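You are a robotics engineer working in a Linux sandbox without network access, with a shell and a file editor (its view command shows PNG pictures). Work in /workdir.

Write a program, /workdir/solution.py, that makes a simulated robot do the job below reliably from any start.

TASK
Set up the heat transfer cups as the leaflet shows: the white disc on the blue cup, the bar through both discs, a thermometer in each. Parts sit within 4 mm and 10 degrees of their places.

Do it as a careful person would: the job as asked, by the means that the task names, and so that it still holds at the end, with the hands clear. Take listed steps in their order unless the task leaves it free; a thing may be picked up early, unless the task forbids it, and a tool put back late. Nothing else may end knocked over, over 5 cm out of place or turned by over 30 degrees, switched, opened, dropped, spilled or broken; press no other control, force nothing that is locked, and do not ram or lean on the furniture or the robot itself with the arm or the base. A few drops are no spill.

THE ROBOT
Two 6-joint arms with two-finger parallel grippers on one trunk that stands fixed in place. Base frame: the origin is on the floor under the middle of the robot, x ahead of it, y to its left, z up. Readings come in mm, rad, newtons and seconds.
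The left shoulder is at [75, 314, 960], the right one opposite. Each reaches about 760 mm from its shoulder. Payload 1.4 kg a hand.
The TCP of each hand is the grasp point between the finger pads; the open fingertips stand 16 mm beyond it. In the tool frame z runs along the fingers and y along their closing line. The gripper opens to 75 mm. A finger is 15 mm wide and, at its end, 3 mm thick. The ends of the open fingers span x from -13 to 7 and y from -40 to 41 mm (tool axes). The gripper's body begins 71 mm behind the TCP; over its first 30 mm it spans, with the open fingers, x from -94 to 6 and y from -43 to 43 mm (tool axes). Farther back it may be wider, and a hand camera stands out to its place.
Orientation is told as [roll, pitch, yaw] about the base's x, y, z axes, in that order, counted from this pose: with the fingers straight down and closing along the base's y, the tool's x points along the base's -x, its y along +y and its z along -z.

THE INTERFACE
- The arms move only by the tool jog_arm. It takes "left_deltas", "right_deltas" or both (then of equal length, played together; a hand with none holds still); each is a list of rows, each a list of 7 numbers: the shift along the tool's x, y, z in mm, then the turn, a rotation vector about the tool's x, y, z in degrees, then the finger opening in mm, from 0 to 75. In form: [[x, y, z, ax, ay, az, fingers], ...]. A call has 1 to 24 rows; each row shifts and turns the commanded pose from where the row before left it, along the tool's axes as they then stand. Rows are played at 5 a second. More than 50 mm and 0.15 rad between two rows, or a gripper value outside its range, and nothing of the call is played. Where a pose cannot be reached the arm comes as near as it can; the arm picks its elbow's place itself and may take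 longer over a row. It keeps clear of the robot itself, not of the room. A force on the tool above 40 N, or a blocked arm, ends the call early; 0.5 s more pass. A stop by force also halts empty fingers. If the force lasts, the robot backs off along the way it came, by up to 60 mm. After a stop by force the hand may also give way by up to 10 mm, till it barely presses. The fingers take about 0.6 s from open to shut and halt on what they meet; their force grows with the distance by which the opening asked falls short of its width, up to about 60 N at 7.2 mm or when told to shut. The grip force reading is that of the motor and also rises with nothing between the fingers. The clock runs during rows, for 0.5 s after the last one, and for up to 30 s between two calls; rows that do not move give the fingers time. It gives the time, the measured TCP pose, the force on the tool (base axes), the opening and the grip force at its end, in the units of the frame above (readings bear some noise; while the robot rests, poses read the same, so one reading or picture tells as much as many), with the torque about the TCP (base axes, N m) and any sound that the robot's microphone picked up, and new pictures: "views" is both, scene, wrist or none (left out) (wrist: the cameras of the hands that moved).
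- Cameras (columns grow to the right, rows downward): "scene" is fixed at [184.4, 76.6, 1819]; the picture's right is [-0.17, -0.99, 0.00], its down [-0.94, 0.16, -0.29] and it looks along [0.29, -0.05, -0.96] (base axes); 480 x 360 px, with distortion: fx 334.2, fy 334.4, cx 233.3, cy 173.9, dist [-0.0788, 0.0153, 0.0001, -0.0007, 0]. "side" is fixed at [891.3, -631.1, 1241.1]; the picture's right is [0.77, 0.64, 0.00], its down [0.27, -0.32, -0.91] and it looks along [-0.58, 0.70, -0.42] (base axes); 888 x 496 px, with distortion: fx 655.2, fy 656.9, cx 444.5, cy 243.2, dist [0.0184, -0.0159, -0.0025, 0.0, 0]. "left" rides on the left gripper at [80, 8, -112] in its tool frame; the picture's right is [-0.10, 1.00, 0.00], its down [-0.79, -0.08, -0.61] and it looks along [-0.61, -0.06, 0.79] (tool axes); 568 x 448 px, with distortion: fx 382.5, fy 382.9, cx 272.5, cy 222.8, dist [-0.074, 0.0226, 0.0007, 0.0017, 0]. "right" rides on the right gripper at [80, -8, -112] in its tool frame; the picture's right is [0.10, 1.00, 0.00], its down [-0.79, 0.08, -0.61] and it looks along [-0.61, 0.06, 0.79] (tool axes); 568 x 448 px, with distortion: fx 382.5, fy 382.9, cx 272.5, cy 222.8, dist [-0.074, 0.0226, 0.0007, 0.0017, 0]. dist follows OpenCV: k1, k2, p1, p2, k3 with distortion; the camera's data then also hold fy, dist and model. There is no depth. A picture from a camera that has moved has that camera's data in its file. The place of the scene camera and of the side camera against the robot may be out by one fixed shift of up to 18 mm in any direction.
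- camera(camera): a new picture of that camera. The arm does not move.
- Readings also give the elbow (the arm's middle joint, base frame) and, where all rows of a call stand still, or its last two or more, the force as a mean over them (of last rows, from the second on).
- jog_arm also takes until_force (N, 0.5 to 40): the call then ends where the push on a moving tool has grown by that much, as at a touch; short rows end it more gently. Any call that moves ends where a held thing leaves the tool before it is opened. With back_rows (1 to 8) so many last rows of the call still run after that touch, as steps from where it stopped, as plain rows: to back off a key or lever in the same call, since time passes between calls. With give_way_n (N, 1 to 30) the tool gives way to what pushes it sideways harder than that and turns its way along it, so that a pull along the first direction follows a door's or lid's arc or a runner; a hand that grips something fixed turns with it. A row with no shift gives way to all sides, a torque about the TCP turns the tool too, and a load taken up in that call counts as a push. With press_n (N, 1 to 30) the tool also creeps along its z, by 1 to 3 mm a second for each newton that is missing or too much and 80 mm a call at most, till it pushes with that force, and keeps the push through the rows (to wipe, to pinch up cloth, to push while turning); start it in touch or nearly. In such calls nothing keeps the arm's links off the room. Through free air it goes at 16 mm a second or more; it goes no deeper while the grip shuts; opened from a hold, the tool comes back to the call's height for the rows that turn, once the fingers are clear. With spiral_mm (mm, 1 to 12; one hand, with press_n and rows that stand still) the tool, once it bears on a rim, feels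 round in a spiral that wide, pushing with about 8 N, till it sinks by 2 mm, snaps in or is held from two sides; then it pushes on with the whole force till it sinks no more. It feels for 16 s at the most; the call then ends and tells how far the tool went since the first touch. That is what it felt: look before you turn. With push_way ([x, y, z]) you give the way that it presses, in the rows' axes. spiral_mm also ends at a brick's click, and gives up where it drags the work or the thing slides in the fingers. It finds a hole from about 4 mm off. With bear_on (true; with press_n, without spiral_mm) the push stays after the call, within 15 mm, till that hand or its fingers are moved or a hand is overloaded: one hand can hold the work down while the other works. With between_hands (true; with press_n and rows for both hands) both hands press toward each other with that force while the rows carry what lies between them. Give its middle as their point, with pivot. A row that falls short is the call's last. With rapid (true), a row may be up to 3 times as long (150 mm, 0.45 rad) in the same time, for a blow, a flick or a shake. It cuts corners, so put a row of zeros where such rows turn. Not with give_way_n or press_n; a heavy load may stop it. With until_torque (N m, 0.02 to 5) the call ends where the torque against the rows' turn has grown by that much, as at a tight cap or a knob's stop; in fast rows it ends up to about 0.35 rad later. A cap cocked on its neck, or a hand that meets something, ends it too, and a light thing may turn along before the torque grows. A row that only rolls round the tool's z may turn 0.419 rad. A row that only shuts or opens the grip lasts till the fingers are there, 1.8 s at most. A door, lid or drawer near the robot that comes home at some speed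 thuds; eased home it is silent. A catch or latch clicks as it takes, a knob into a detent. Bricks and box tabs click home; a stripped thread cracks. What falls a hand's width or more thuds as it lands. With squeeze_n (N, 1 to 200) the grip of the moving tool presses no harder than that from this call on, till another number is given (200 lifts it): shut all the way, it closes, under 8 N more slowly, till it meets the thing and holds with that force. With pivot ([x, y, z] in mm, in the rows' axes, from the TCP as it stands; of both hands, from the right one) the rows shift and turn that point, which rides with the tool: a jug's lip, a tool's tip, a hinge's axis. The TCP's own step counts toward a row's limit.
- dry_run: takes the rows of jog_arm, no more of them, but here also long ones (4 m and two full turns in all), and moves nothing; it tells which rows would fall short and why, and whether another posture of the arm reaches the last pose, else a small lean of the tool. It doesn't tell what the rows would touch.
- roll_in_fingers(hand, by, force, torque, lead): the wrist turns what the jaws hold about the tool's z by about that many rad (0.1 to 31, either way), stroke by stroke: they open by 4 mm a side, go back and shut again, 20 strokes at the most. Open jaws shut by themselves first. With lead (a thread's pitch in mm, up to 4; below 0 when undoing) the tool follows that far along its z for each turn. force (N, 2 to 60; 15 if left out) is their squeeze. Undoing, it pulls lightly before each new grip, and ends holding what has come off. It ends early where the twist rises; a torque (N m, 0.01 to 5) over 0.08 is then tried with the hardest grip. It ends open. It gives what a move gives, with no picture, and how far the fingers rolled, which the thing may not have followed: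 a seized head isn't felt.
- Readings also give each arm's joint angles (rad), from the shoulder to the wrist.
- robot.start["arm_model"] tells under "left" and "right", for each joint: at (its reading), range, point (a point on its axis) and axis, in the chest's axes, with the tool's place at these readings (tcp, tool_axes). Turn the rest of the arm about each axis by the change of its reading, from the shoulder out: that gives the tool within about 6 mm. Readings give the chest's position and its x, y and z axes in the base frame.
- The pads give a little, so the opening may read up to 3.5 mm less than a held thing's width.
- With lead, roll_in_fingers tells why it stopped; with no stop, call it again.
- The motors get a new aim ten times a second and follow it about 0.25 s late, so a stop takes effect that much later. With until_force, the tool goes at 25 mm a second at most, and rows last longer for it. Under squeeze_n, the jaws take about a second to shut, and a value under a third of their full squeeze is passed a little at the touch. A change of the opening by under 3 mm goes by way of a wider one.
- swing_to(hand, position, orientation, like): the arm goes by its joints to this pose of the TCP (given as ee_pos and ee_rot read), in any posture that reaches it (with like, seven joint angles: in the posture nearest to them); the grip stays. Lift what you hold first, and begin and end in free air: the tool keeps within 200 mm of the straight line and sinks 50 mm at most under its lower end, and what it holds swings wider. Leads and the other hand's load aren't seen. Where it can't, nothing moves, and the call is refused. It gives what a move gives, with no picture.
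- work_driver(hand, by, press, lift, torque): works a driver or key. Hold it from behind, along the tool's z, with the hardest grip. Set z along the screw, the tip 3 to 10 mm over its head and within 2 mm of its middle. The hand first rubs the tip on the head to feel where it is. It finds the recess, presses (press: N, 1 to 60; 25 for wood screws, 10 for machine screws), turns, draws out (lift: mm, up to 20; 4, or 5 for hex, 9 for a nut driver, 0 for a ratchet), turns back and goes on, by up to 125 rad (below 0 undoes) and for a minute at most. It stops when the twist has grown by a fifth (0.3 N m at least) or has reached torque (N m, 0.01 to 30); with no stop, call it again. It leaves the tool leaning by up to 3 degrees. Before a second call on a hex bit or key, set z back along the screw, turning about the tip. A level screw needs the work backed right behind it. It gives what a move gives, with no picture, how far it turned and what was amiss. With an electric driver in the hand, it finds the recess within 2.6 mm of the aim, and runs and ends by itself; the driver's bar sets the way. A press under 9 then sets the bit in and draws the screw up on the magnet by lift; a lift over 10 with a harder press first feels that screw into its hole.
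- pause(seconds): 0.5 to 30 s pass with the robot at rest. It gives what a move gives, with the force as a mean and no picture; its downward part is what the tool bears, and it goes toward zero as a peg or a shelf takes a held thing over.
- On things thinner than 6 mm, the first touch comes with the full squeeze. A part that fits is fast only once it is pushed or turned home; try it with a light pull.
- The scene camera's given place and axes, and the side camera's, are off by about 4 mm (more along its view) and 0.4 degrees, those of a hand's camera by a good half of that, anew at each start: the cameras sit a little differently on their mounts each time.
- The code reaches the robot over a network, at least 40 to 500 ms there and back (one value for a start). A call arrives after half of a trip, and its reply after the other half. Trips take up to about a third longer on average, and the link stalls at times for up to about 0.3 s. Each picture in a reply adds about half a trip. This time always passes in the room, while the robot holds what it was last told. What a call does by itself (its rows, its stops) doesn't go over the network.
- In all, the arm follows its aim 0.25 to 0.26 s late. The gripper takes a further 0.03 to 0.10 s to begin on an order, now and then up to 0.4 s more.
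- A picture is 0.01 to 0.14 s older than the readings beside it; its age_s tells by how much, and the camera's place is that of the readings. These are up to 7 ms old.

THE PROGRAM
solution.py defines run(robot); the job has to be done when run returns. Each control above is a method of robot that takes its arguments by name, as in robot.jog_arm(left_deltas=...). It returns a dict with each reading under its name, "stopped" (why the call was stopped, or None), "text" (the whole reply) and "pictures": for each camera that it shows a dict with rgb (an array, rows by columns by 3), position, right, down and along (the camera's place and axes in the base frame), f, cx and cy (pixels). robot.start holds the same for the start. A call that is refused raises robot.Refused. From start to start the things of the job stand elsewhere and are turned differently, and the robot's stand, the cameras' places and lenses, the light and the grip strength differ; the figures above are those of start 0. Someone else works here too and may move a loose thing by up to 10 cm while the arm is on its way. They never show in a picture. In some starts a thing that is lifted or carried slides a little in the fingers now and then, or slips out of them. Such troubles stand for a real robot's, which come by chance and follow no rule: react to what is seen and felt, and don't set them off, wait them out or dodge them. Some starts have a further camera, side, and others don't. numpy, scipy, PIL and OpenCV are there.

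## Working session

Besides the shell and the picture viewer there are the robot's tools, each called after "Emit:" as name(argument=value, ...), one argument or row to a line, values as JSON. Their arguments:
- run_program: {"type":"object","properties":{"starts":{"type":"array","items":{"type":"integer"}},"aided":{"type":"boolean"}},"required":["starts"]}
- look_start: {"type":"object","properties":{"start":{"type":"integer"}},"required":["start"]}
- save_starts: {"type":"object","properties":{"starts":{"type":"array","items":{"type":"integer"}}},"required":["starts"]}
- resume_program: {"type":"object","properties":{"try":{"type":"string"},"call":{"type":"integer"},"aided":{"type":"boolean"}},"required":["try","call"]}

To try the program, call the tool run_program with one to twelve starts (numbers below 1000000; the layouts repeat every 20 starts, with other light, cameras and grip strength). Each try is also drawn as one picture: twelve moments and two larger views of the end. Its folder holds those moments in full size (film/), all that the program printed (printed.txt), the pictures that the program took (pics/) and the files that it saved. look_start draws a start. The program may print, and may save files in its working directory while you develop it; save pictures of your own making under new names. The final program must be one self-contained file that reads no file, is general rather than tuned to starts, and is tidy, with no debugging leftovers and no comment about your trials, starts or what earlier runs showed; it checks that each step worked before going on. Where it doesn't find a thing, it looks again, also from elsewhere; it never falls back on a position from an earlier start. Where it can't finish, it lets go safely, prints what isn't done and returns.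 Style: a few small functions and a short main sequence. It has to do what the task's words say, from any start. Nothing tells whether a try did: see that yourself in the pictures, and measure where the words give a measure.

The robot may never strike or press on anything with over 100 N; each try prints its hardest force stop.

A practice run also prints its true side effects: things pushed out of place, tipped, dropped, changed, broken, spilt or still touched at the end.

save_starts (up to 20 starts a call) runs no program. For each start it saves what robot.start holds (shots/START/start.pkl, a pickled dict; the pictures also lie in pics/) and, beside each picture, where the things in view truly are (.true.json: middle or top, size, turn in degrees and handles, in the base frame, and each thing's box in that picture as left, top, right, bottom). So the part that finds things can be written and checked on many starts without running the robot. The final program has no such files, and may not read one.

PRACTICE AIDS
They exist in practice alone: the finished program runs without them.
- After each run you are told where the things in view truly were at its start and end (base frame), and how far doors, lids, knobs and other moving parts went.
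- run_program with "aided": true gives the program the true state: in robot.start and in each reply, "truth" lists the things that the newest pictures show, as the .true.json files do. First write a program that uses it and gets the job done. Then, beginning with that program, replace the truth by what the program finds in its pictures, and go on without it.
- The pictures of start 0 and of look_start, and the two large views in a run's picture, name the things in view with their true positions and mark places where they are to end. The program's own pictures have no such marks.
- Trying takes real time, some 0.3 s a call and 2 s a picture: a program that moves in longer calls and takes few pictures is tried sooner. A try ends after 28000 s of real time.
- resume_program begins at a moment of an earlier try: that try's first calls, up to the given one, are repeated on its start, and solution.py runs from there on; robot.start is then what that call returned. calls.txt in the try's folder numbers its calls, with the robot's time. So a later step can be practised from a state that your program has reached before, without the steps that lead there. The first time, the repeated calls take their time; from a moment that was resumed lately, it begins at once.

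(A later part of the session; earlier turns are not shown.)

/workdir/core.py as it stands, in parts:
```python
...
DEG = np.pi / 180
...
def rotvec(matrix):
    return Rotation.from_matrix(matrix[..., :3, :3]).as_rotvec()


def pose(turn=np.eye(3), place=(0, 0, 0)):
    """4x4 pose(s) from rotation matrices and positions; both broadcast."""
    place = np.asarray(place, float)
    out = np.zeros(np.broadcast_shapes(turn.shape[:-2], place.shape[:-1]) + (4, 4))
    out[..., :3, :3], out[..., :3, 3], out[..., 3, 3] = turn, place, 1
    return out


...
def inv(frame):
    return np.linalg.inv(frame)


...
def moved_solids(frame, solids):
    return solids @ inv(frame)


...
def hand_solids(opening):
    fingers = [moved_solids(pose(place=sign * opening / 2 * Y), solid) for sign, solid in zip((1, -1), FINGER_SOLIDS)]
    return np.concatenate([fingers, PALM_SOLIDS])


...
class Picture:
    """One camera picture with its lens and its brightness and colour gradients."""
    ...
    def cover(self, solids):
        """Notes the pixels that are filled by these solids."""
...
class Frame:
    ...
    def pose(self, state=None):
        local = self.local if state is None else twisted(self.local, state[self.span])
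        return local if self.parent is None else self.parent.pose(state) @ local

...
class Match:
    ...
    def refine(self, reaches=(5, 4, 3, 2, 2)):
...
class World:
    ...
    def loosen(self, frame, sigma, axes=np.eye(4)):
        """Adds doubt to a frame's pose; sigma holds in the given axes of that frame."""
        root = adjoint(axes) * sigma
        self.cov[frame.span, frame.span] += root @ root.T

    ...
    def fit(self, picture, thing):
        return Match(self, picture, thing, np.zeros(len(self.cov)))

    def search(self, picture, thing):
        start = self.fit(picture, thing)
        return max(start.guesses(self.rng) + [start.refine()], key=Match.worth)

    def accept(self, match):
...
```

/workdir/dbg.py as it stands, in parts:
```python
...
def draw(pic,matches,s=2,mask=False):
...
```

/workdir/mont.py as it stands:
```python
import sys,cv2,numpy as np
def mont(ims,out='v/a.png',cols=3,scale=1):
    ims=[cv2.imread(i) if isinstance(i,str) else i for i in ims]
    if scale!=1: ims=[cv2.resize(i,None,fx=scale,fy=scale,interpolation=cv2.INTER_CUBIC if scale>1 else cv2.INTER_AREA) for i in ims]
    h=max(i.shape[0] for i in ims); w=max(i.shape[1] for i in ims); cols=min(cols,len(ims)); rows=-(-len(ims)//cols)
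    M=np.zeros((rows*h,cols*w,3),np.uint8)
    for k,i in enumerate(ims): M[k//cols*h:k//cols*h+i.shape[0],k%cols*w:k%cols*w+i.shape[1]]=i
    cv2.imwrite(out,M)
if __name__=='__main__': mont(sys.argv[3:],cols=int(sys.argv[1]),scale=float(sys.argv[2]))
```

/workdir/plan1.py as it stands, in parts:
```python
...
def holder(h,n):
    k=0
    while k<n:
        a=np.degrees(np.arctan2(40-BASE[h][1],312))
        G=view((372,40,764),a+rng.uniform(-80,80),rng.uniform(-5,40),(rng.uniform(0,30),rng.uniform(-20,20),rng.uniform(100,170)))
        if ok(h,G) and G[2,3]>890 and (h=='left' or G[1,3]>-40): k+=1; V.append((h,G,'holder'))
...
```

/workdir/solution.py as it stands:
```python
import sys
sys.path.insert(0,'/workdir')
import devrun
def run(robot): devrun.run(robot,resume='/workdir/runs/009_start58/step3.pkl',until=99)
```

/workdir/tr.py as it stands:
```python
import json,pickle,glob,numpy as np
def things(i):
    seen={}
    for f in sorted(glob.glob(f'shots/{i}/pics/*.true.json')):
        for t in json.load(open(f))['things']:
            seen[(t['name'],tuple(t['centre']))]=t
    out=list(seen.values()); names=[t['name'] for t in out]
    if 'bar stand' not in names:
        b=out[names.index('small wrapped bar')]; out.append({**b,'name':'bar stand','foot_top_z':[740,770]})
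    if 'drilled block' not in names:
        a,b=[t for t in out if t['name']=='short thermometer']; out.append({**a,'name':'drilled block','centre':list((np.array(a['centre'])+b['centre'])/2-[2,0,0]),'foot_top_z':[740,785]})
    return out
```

View /workdir/v/a.png

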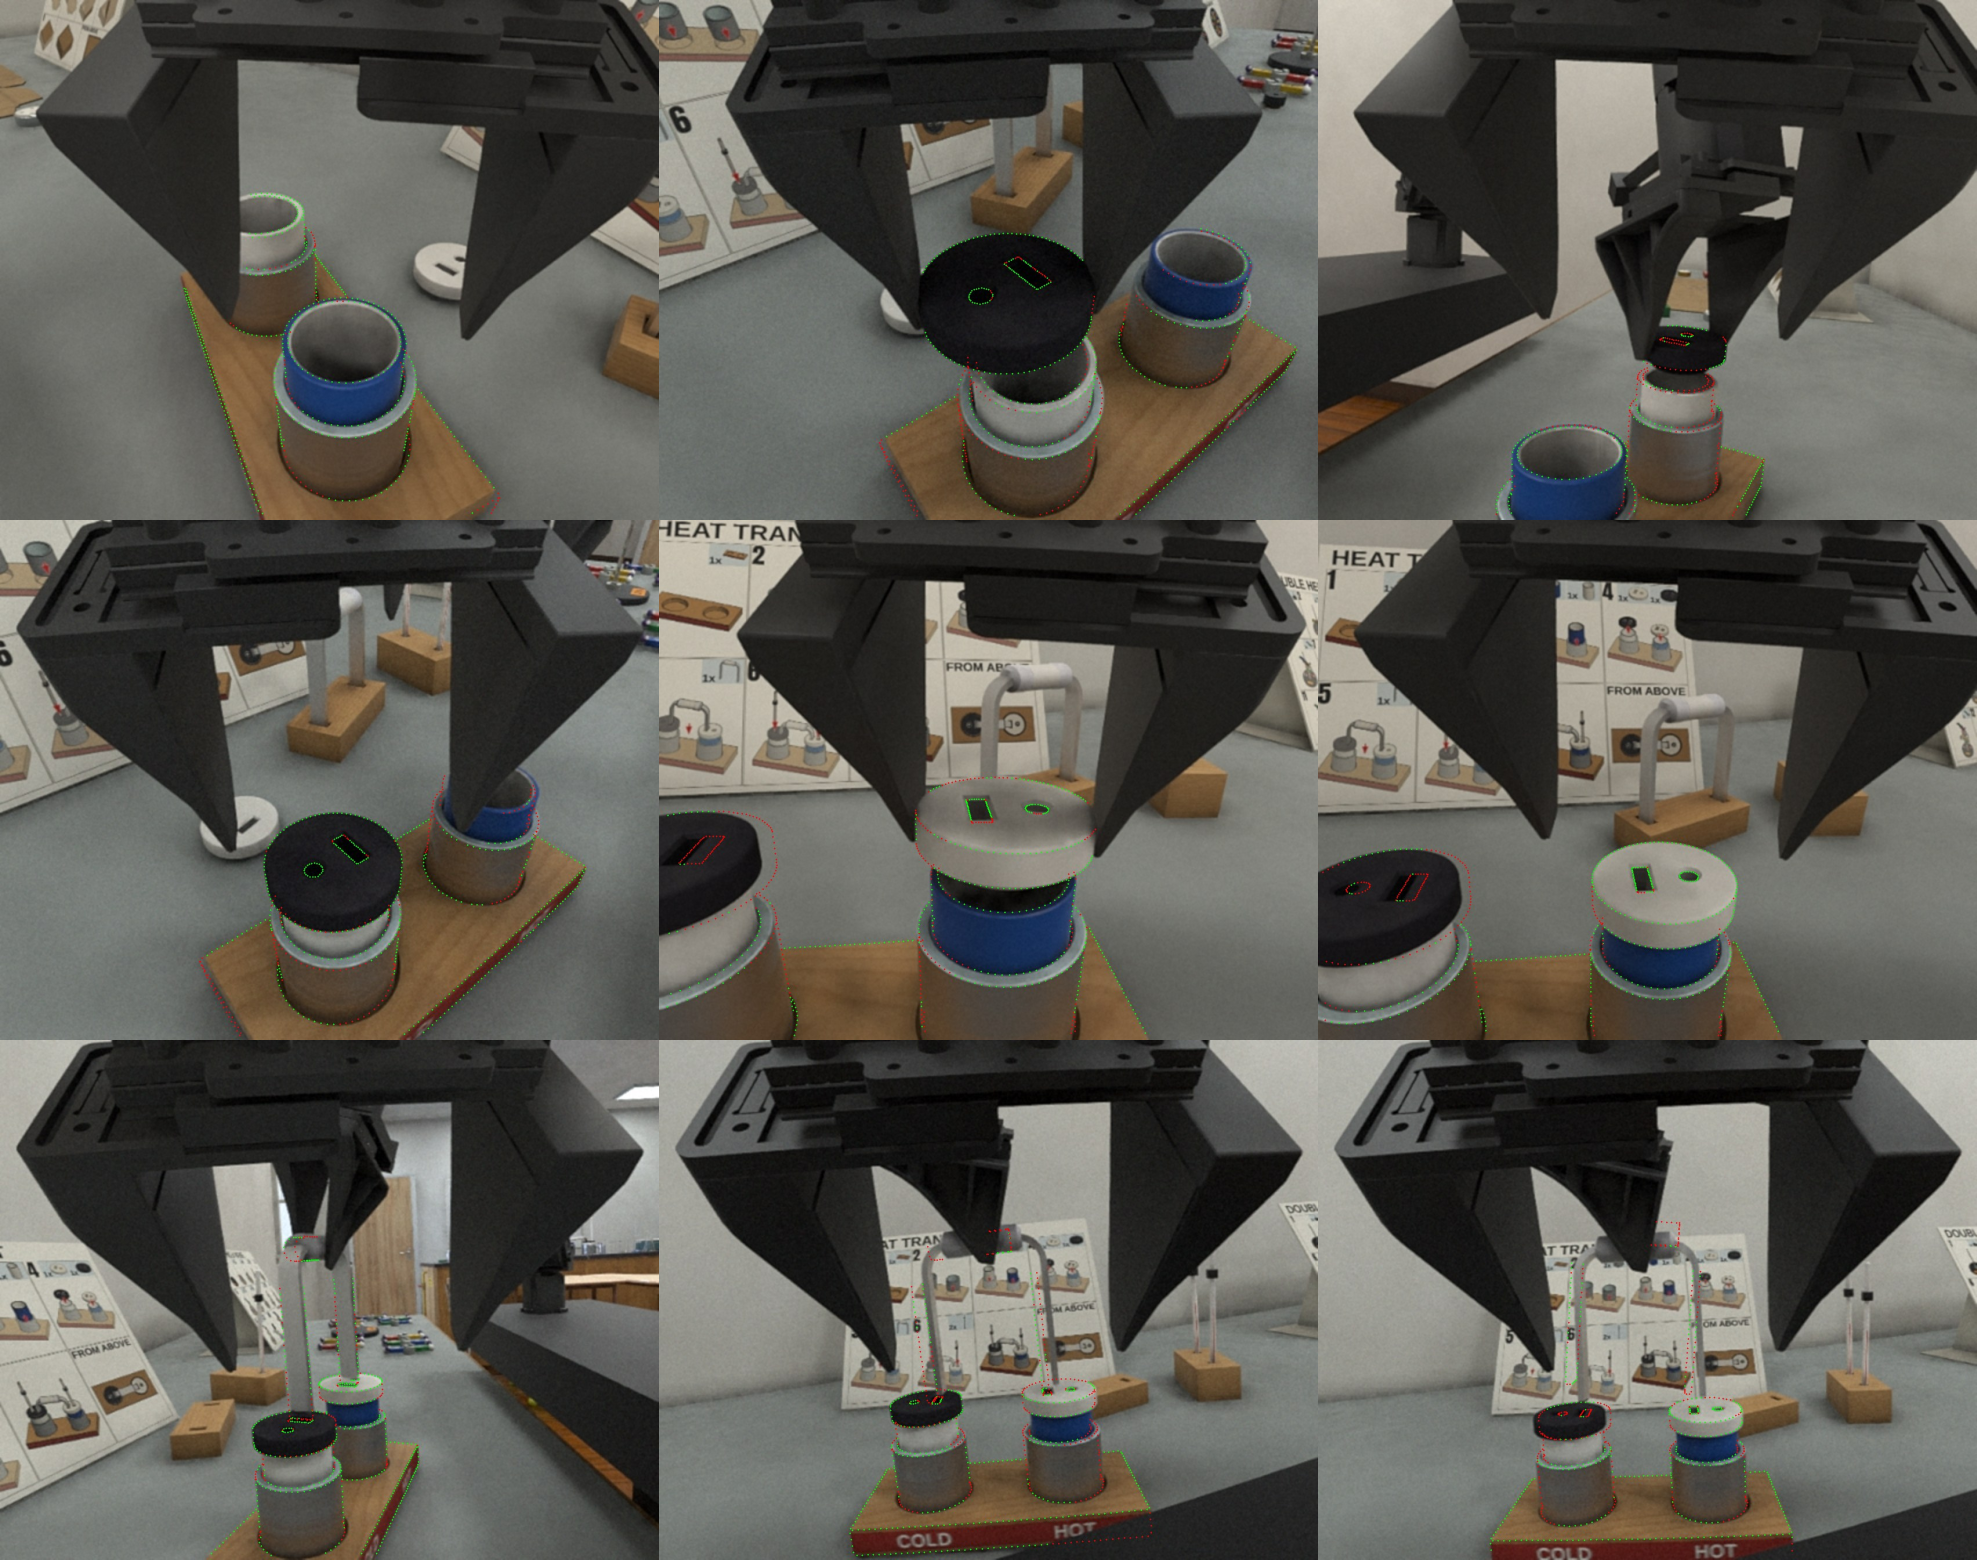

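```bash
cd /workdir; python - <<'E'
import tr
for i in (0,5):
  for t in tr.things(i):
    if i==0 or 'therm' in t['name']: print({k:v for k,v in t.items() if k not in('box',)})
E
cat calib.py; ls runs/010_start58/pics | head -5; ls runs/010_start58/pics | wc -l; cat runs/010_start58/pics/$(ls runs/010_start58/pics | head -1)
```

```text
{'name': 'weighted cup holder', 'centre': [501.0, 102.0, 752.0], 'size': [220.0, 96.0, 24.0], 'yaw': -46.0, 'tilt': 0, 'foot_top_z': [740.0, 764.0]}
{'name': 'small sleeve', 'centre': [351.0, 14.0, 770.0], 'size': [60.0, 60.0, 60.0], 'yaw': -15.0, 'tilt': 0, 'foot_top_z': [740.0, 800.0]}
{'name': 'small white cup', 'centre': [586.0, 284.0, 777.0], 'size': [49.0, 49.0, 75.0], 'yaw': 159.0, 'tilt': 0, 'foot_top_z': [740.0, 815.0]}
{'name': 'small black disc', 'centre': [508.0, 376.0, 749.0], 'size': [58.0, 58.0, 19.0], 'yaw': -45.0, 'tilt': 0, 'foot_top_z': [740.0, 759.0]}
{'name': 'small sleeve', 'centre': [418.0, 307.0, 770.0], 'size': [60.0, 60.0, 60.0], 'yaw': -140.0, 'tilt': 0, 'foot_top_z': [740.0, 800.0]}
{'name': 'small blue cup', 'centre': [625.0, -106.0, 777.0], 'size': [49.0, 49.0, 75.0], 'yaw': -58.0, 'tilt': 0, 'foot_top_z': [740.0, 815.0]}
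{'name': 'small white disc', 'centre': [462.0, -34.0, 749.0], 'size': [58.0, 58.0, 19.0], 'yaw': -31.0, 'tilt': 0, 'foot_top_z': [740.0, 759.0]}
{'name': 'small wrapped bar', 'centre': [680.0, -5.0, 812.0], 'size': [97.0, 27.0, 129.0], 'yaw': -37.0, 'tilt': 0, 'foot_top_z': [748.0, 877.0]}
{'name': 'short thermometer', 'centre': [739.0, -136.0, 848.0], 'size': [13.0, 15.0, 200.0], 'yaw': -61.0, 'tilt': 2, 'foot_top_z': [748.0, 948.0]}
{'name': 'short thermometer', 'centre': [794.0, -103.0, 848.0], 'size': [13.0, 15.0, 200.0], 'yaw': -61.0, 'tilt': 2, 'foot_top_z': [748.0, 948.0]}
{'name': 'bar stand', 'centre': [680.0, -5.0, 812.0], 'size': [97.0, 27.0, 129.0], 'yaw': -37.0, 'tilt': 0, 'foot_top_z': [740, 770]}
{'name': 'drilled block', 'centre': [np.float64(764.5), np.float64(-119.5), np.float64(848.0)], 'size': [13.0, 15.0, 200.0], 'yaw': -61.0, 'tilt': 2, 'foot_top_z': [740, 785]}
{'name': 'short thermometer', 'centre': [430.0, -280.0, 848.0], 'size': [13.0, 15.0, 200.0], 'yaw': -85.0, 'tilt': 2, 'foot_top_z': [748.0, 948.0]}
{'name': 'short thermometer', 'centre': [494.0, -272.0, 848.0], 'size': [13.0, 15.0, 200.0], 'yaw': -85.0, 'tilt': 2, 'foot_top_z': [748.0, 948.0]}
from t1 import *
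import core,sys
def calibrate(data,D,free,iters=6,lo=.3):
  for it in range(iters):
    core.SHAPES.update(make(D)); core.SOLIDS.update({k:solids_of(p) for k,p in core.SHAPES.items()})
    keys=list(free); n=len(keys); H=np.eye(n)/4.; b=np.zeros(n); alts=[make({**D,k:D[k]+.01}) for k in keys]; stats={}
    for tag,h,w,hand,th,pic in data:
        if it==0:
            w.cov0=w.cov.copy(); pic.ms=[]
            k={'wdisc':'white disc','kdisc':'black disc','wcup':'white cup','bcup':'blue cup','th':'thermometer','bar':'stand'}.get(tag,tag)
            for t in sorted(th,key=lambda t:(t.kind!=k,t.kind not in('holder','stand','block'),np.linalg.norm(t.pose()[:3,3]-hand.pose()[:3,3]))):
                if np.linalg.norm(t.pose()[:3,3]-pic.camera.pose()[:3,3])>420: continue
                m=w.search(pic,t)
                if m.quality>lo and m.count>40 and m.surprise<25: w.accept(m); pic.ms.append(t)
            w.cov=w.cov0.copy(); pic.maps={}
        N=len(w.cov); A=np.zeros((N+n,N+n)); g=np.zeros(N+n); A[:N,:N]=np.linalg.inv(w.cov0); pic.last=[]
        for t in pic.ms:
            m=Match(w,pic,t,np.zeros(N)); eye=inv(m.relative)[:3,3]; step=4*np.linalg.norm(eye)/pic.focal[0]
            al=np.vstack([r for p in core.SHAPES[t.kind] for r in p.edges(eye,step)]); e=m.visible_edges()
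            px,nr=pic.outline(e,m.relative); ins=pic.inside(px); e,px,nr=e[ins],px[ins],nr[ins]
            if len(e)<10: continue
            idx=np.abs(e[:,None,:3]-al[None,:,:3]).sum(2).argmin(1)
            off,me=pic.trace(px,nr,e[:,9:],4 if it<3 else 2); m.debug=e,px,nr,off,me; pic.last.append(m)
            Js=np.zeros((len(e),n))
            for j,S in enumerate(alts):
                a2=np.vstack([r for p in S[t.kind] for r in p.edges(eye,step)])
                if len(a2)==len(al):
                    d=a2[idx,:3]-al[idx,:3]
                    if 0<np.abs(d).max()<.1: Js[:,j]=((pic.project(apply(m.relative,a2[idx,:3]))-px)*nr).sum(1)*100
            J=np.hstack([m.sensitivity(e,px,nr)@m.link,Js]); W=me/(1+(off/(2.5 if it<3 else 1))**2)**2/.64
            A+=J.T*W@J; g+=J.T@(W*off); stats.setdefault(t.kind,[]).append(np.mean(me/(1+(off/1.2)**4)))
        K=np.linalg.solve(A[:N,:N],np.c_[A[:N,N:],g[:N]]); H+=A[N:,N:]-A[N:,:N]@K[:,:-1]; b+=g[N:]-A[N:,:N]@K[:,-1]; pic.K=K
    ds=np.linalg.solve(H,b)
    for k,d in zip(keys,ds): D[k]+=d
    for tag,h,w,hand,th,pic in data:
        for f in w.frames: f.correct(pic.K[:,-1]-pic.K[:,:-1]@ds)
  print({k:(len(v),round(float(np.mean(v)),2)) for k,v in stats.items()})
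  print(', '.join(f'{k}={D[k]:.2f}({s:.2f})' for k,s in zip(keys,np.sqrt(np.diag(np.linalg.inv(H))))))
if __name__=='__main__':
    data=setup('006_start58',18); D=dict(DIM)
    calibrate(data,D,[k for k in D if k[:3] not in('st_','bl_') and k not in('leg_h','sl_h','cup_h','disc_h')],8)
    ims=[draw(d[5],d[5].last,3) for d in data if d[0] in('bar','th')]
    mont([ims[1][0:750,400:1250],ims[5][0:1000,450:1300],draw(data[0][5],data[0][5].last,5)[200:900,900:1700],draw(data[5][5],data[5][5].last,5)[100:850,900:1700]],cols=2,scale=.8)
    for tag,h,w,hand,th,pic in data:
        if tag=='holder': print(h[0],(hand.joints/DEG).round(0),(hand.offsets/DEG).round(1),(hand.pose()-forward(h,hand.joints))[:3,3].round(1),(rotvec(inv(forward(h,hand.joints))@hand.pose())/DEG).round(1))
156_left.json
156_left.png
162_right.json
162_right.png
166_right.json
118
{"position": [288.7, 161.4, 959.7], "right": [0.6116, 0.7908, 0.025], "down": [0.4482, -0.3723, 0.8127], "along": [0.652, -0.4858, -0.5822], "f": 382.5, "cx": 272.5, "cy": 222.8, "fy": 382.9, "dist": [-0.074, 0.0226, 0.0007, 0.0017, 0], "model": "radial", "age_s": 0.111}
```

```bash
cd /workdir; export OMP_NUM_THREADS=1 OPENBLAS_NUM_THREADS=1; cat > off.py <<'E'
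"""offline replay of looks"""
import os,sys,glob,json,pickle
from dbg import *
import core
def load(name):
    class U(pickle.Unpickler):
        def persistent_load(s,p): return None
    return U(open(name,'rb')).load()
def dev(t,*a):
    if t=='fit': a[0].debug=a[1:]
core.dev=dev
def get(run,n):
    run=glob.glob(f'/workdir/runs/{run:03d}_*')[0]
    b,cam,things=load(f'{run}/b{n:03d}.pkl'); arm=cam.parent
    pic=Picture(arm.reply['pictures'][arm.side],cam); pic.cover(moved_solids(arm.pose(),hand_solids(arm.opening)))
    return b,arm,pic,things
def show(pic,ms,s=2): return draw(pic,ms,s)[::-1,::-1]
E
cat > t9.py <<'E'
from off import *
ims=[]
for n in (10,14,18,32):
    b,arm,pic,things=get(10,n); w=b.world
    m0=w.search(pic,b.holder); w.accept(m0); w.loosen(arm,np.full(6,1*DEG)); P0=inv(arm.camera.pose())@b.holder.pose()
    m=w.fit(pic,b.holder).refine((12,10,8,6,4,3,2,2)); print(n,m0.quality,m.quality,(inv(P0)@m.relative)[:3,3],rotvec(inv(P0)@m.relative)/DEG)
    ims.append(show(pic,[m],2)[300:])
mont(ims,cols=2,scale=.85)
E
python t9.py
```

```text
10 0.7894632087941578 0.7845790045401178 [ 0.11 -0.09  0.15] [-0.25 -0.04 -0.01]
14 0.6395287866475577 0.6361284400357545 [ 0.04  0.03 -0.05] [ 0.03 -0.06 -0.03]
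18 0.639835431591343 0.642857177979076 [ 0.24  0.15 -0.32] [ 0.07 -0.21 -0.11]
32 0.6886574395359307 0.6892762553703388 [ 0.07 -0.08  0.  ] [-0.06  0.11  0.16]
```

View /workdir/v/a.png

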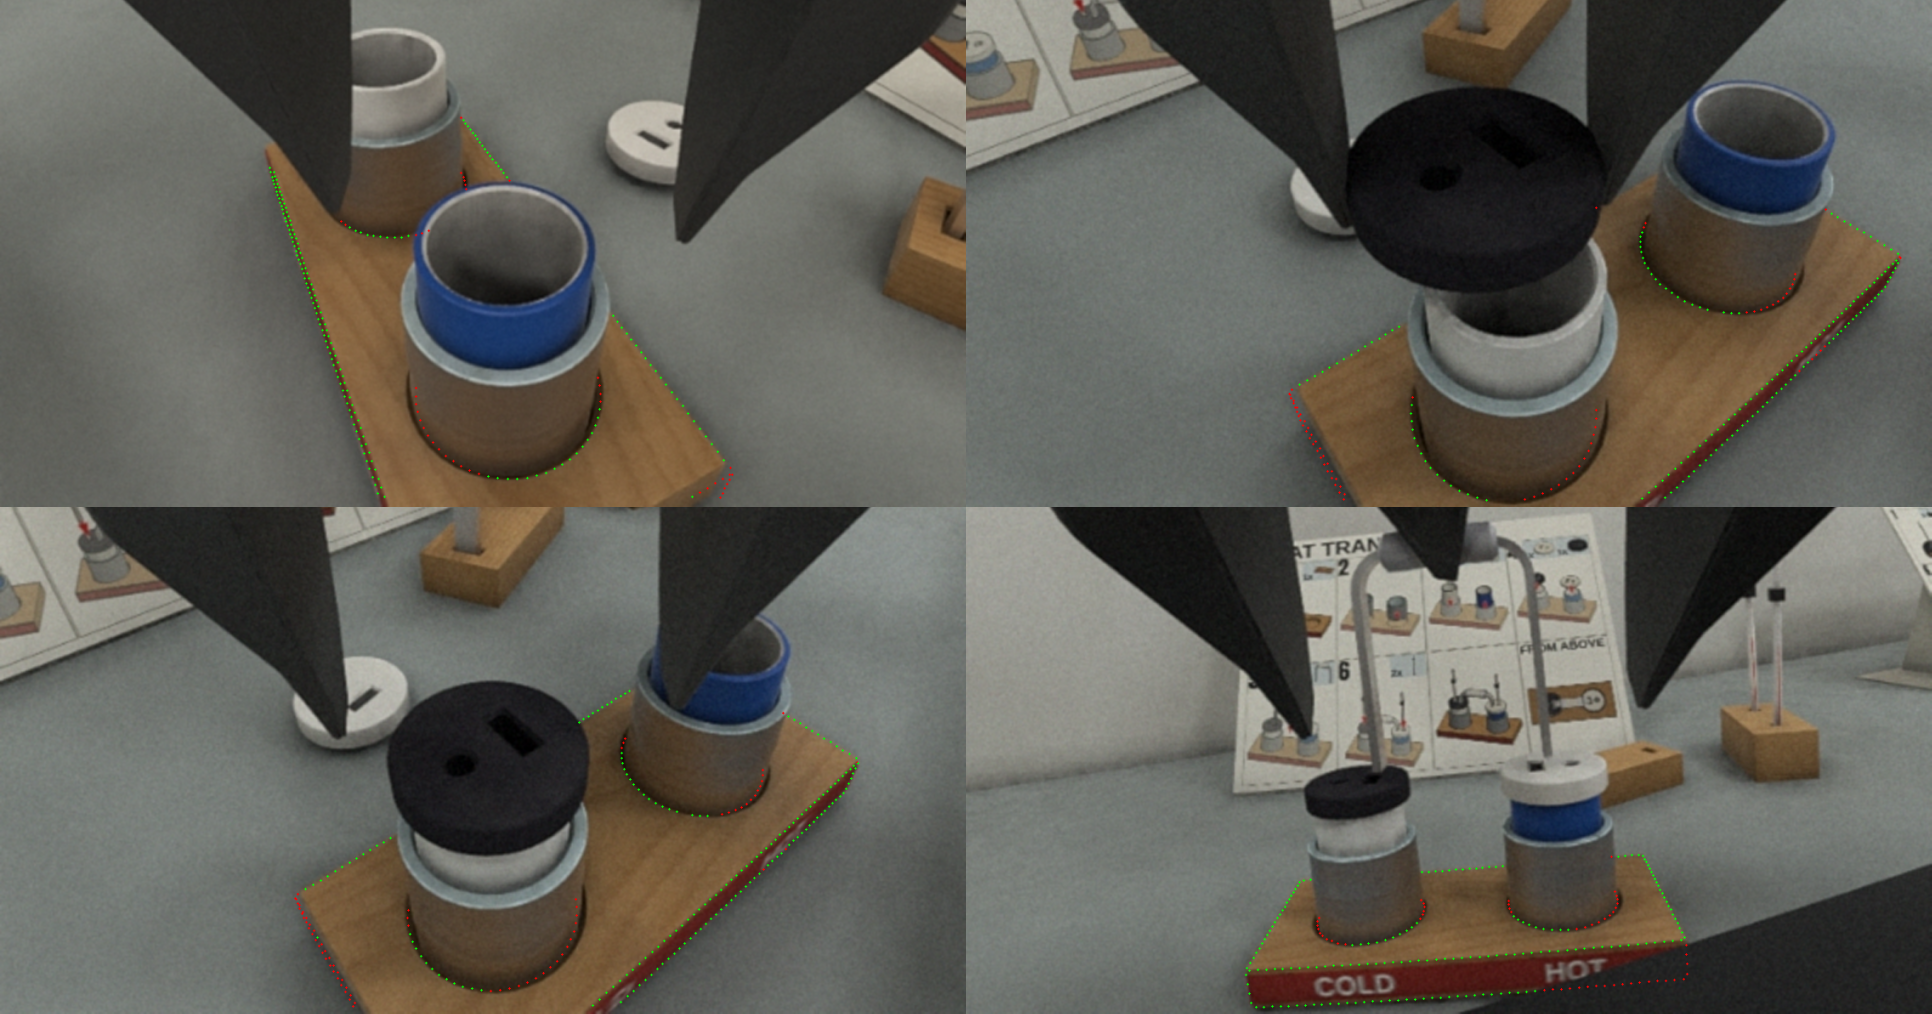

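```bash
cd /workdir && ls && wc -l src/*.py && cat build.sh res.sh devrun.py off.py
```

```text
__pycache__
build.sh
calib.py
core.py
dat.py
dbg.py
devrun.py
ex.py
final.py
kin.py
mont.py
off.py
pics
plan1.py
plan2.py
res.sh
runs
shots
solution.py
src
start0
t1.py
t2.py
t3.out
t3.py
t4.py
t5.py
t6.py
t7.py
t8.py
t9.py
tr.py
v
  154 src/a_geom.py
  108 src/b_shapes.py
   29 src/c_parts.py
  133 src/d_vision.py
  204 src/e_world.py
  127 src/f_survey.py
   89 src/g_room.py
   86 src/h_arm.py
  164 src/i_look.py
  108 src/j_plan.py
  148 src/k_hands.py
   27 src/m_main.py
 1377 total
#!/bin/sh
cd /workdir; cat src/[a-y]_*.py > core.py; printf '\n\ndef dev(*a): pass\n' >> core.py
cat src/[a-y]_*.py | grep -v '^ *dev(' > final.py
#!/bin/sh
# res.sh RUN STEP [UNTIL]
cat > /workdir/solution.py <<F
import sys
sys.path.insert(0,'/workdir')
import devrun
def run(robot): devrun.run(robot,${1:+resume='/workdir/runs/$1/step$2.pkl',}until=${3:-99})
F
[ -n "$1" ] && grep "STEP $2" /workdir/runs/$1/log.txt; date
"""development wrapper: logging, overlays, checkpoints"""
import sys,os,pickle,time,traceback
os.environ['OMP_NUM_THREADS']=os.environ['OPENBLAS_NUM_THREADS']='1'
import core
from core import *
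from dbg import draw
np.set_printoptions(precision=1,suppress=True,linewidth=170)
LOG=open('log.txt','w',buffering=1)
def say(*a): print(*a,file=LOG)
DEPTHS={}
S=dict(calls=0,n=0,ms=[],t=0,truth=None)
class Spy:
    def __init__(s,r): s.r=r; s.start=r.start; s.Refused=r.Refused
    def __getattr__(s,k):
        f=getattr(s.r,k)
        def g(**kw):
            S['calls']+=1; r=f(**kw); S['t']=r.get('time',S['t'])
            if r.get('truth'): S['truth']=r['truth']
            ex=[l for l in r['text'].split('\n') if l and not l.startswith(('left','right','chest','time','truth'))]
            if (ex and k!='camera' and not r['pictures']) or r.get('stopped') or 'sound' in r['text']: say('  TEXT',S['calls'],r.get('stopped'),ex)
            return r
        return g
class P(pickle.Pickler):
    def persistent_id(s,o): return 'robot' if isinstance(o,Spy) else None
def save(name,obj):
    with open(name,'wb') as f: P(f).dump(obj)
def load(name,robot=None):
    class U(pickle.Unpickler):
        def persistent_load(s,p): return robot
    return U(open(name,'rb')).load()
def rel(part,seat):
    D=inv(seat.pose())@part.pose(); return f'xyz {(part.pose()-seat.pose())[:3,3]} rot {rotvec(D)/DEG}'
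def dev(t,*a):
    if t=='fit': a[0].debug=a[1:]
    elif t=='match': S['ms'].append(a[0])
    elif t=='picture':
        b,pic=a; S['n']+=1; ms=S['ms']; S['ms']=[]
        cv2.imwrite(f'o{S["n"]:03d}.jpg',draw(pic,ms,2)[::-1,::-1] if pic.camera.parent else draw(pic,ms,2,True),[1,88])
        say(f'pic {S["n"]} c{S["calls"]} t{S["t"]:.0f}',getattr(pic.camera.parent,'side','scene'),'|'.join(f'{m.thing.kind} {m.quality:.2f} n{m.count} s{m.surprise:.0f}'+('' if m.convincing() else ' NO') for m in ms if m.count>11))
    elif t=='slot': say(f'  slot {a[0].kind} {a[1]/DEG:.0f} {a[2]:.2f}/{a[3]:.2f}')
    elif t=='label': say('  label',a[0],len(a[1]),np.median(a[1],0) if len(a[1]) else '')
    elif t=='plan':
        part,arm,g,c,direct=a; say(f'PLAN {part.kind} {part.point()} yaw {yaw_of(part.pose())/DEG:.0f} {arm.side} z {g[:3,2]*100} cost {c:.1f}', 'direct' if direct else 'RELAY')
    elif t=='grip':
        arm,part=a; say(f'  grip {part.kind} c{S["calls"]} opening {arm.opening} force',arm.reply[arm.side+'_gripper_force'],'point',apply(inv(arm.pose())@part.pose(),HOLDS[part.kind][0]*Z[None])[0],'offsets',arm.offsets/DEG)
    elif t=='hover':
        b,arm,part,seat=a; say(f'  hover c{S["calls"]}',rel(part,seat),'sd',np.sqrt(b.world.doubt(part,seat.base).diagonal()[:3])*10,'/10 point',apply(part.local,HOLDS[part.kind][0]*Z[None])[0])
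    elif t=='lower':
        arm,part,seat,h=a; say(f'    lower {h:.1f}',rel(part,seat),'F',np.array(arm.reply[arm.side+'_contact_force']))
    elif t=='placed': say('PLACED',a[1].kind,rel(a[1],a[2]),'at',a[1].point())
    elif t=='trial': pass
    elif t=='before': save(f'b{S["n"]+1:03d}.pkl',(a[0],a[1].camera,a[2]))
    else: say(' ',t,*a)
core.dev=dev
def run(robot,resume=None,until=99):
    spy=Spy(robot); t0=time.time(); bench=None
    try:
        if resume:
            bench,steps,first,S['calls']=load(resume,spy); steps=[(p,s2) for (p,s),s2 in zip(steps,[s for _,s in steps])]
            for p,s in steps: s.depth={'sleeve':14,'white cup':54,'blue cup':54}.get(p.kind,DEPTHS.get(p.kind,s.depth))
        else:
            bench=Bench(spy); survey(bench,bench.things[:-3]); bench.places=[t.point() for t in bench.things[1:-3]]; read_label(bench); steps=steps_of(bench); first=0
            say('FOUND',*[f'{t.kind} {t.point()[:2]} {yaw_of(t.pose())/DEG:.0f};' for t in bench.things])
        for i in range(first,min(until,len(steps))):
            save(f'step{i}.pkl',(bench,steps,i,S['calls'])); say(f'=== STEP {i} after call {S["calls"]} t {S["t"]:.0f} real {time.time()-t0:.0f}')
            fit_part(bench,*steps[i])
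        for arm in bench.arms: arm.park()
        print('done')
    except Exception as e:
        say(traceback.format_exc()); print('FAILED',repr(e)); save('fail.pkl',bench)
    print(f'real {time.time()-t0:.0f} cpu {time.process_time():.0f}')
"""offline replay of looks"""
import os,sys,glob,json,pickle
from dbg import *
import core
def load(name):
    class U(pickle.Unpickler):
        def persistent_load(s,p): return None
    return U(open(name,'rb')).load()
def dev(t,*a):
    if t=='fit': a[0].debug=a[1:]
core.dev=dev
def get(run,n):
    run=glob.glob(f'/workdir/runs/{run:03d}_*')[0]
    b,cam,things=load(f'{run}/b{n:03d}.pkl'); arm=cam.parent
    pic=Picture(arm.reply['pictures'][arm.side],cam); pic.cover(moved_solids(arm.pose(),hand_solids(arm.opening)))
    return b,arm,pic,things
def show(pic,ms,s=2): return draw(pic,ms,s)[::-1,::-1]
```

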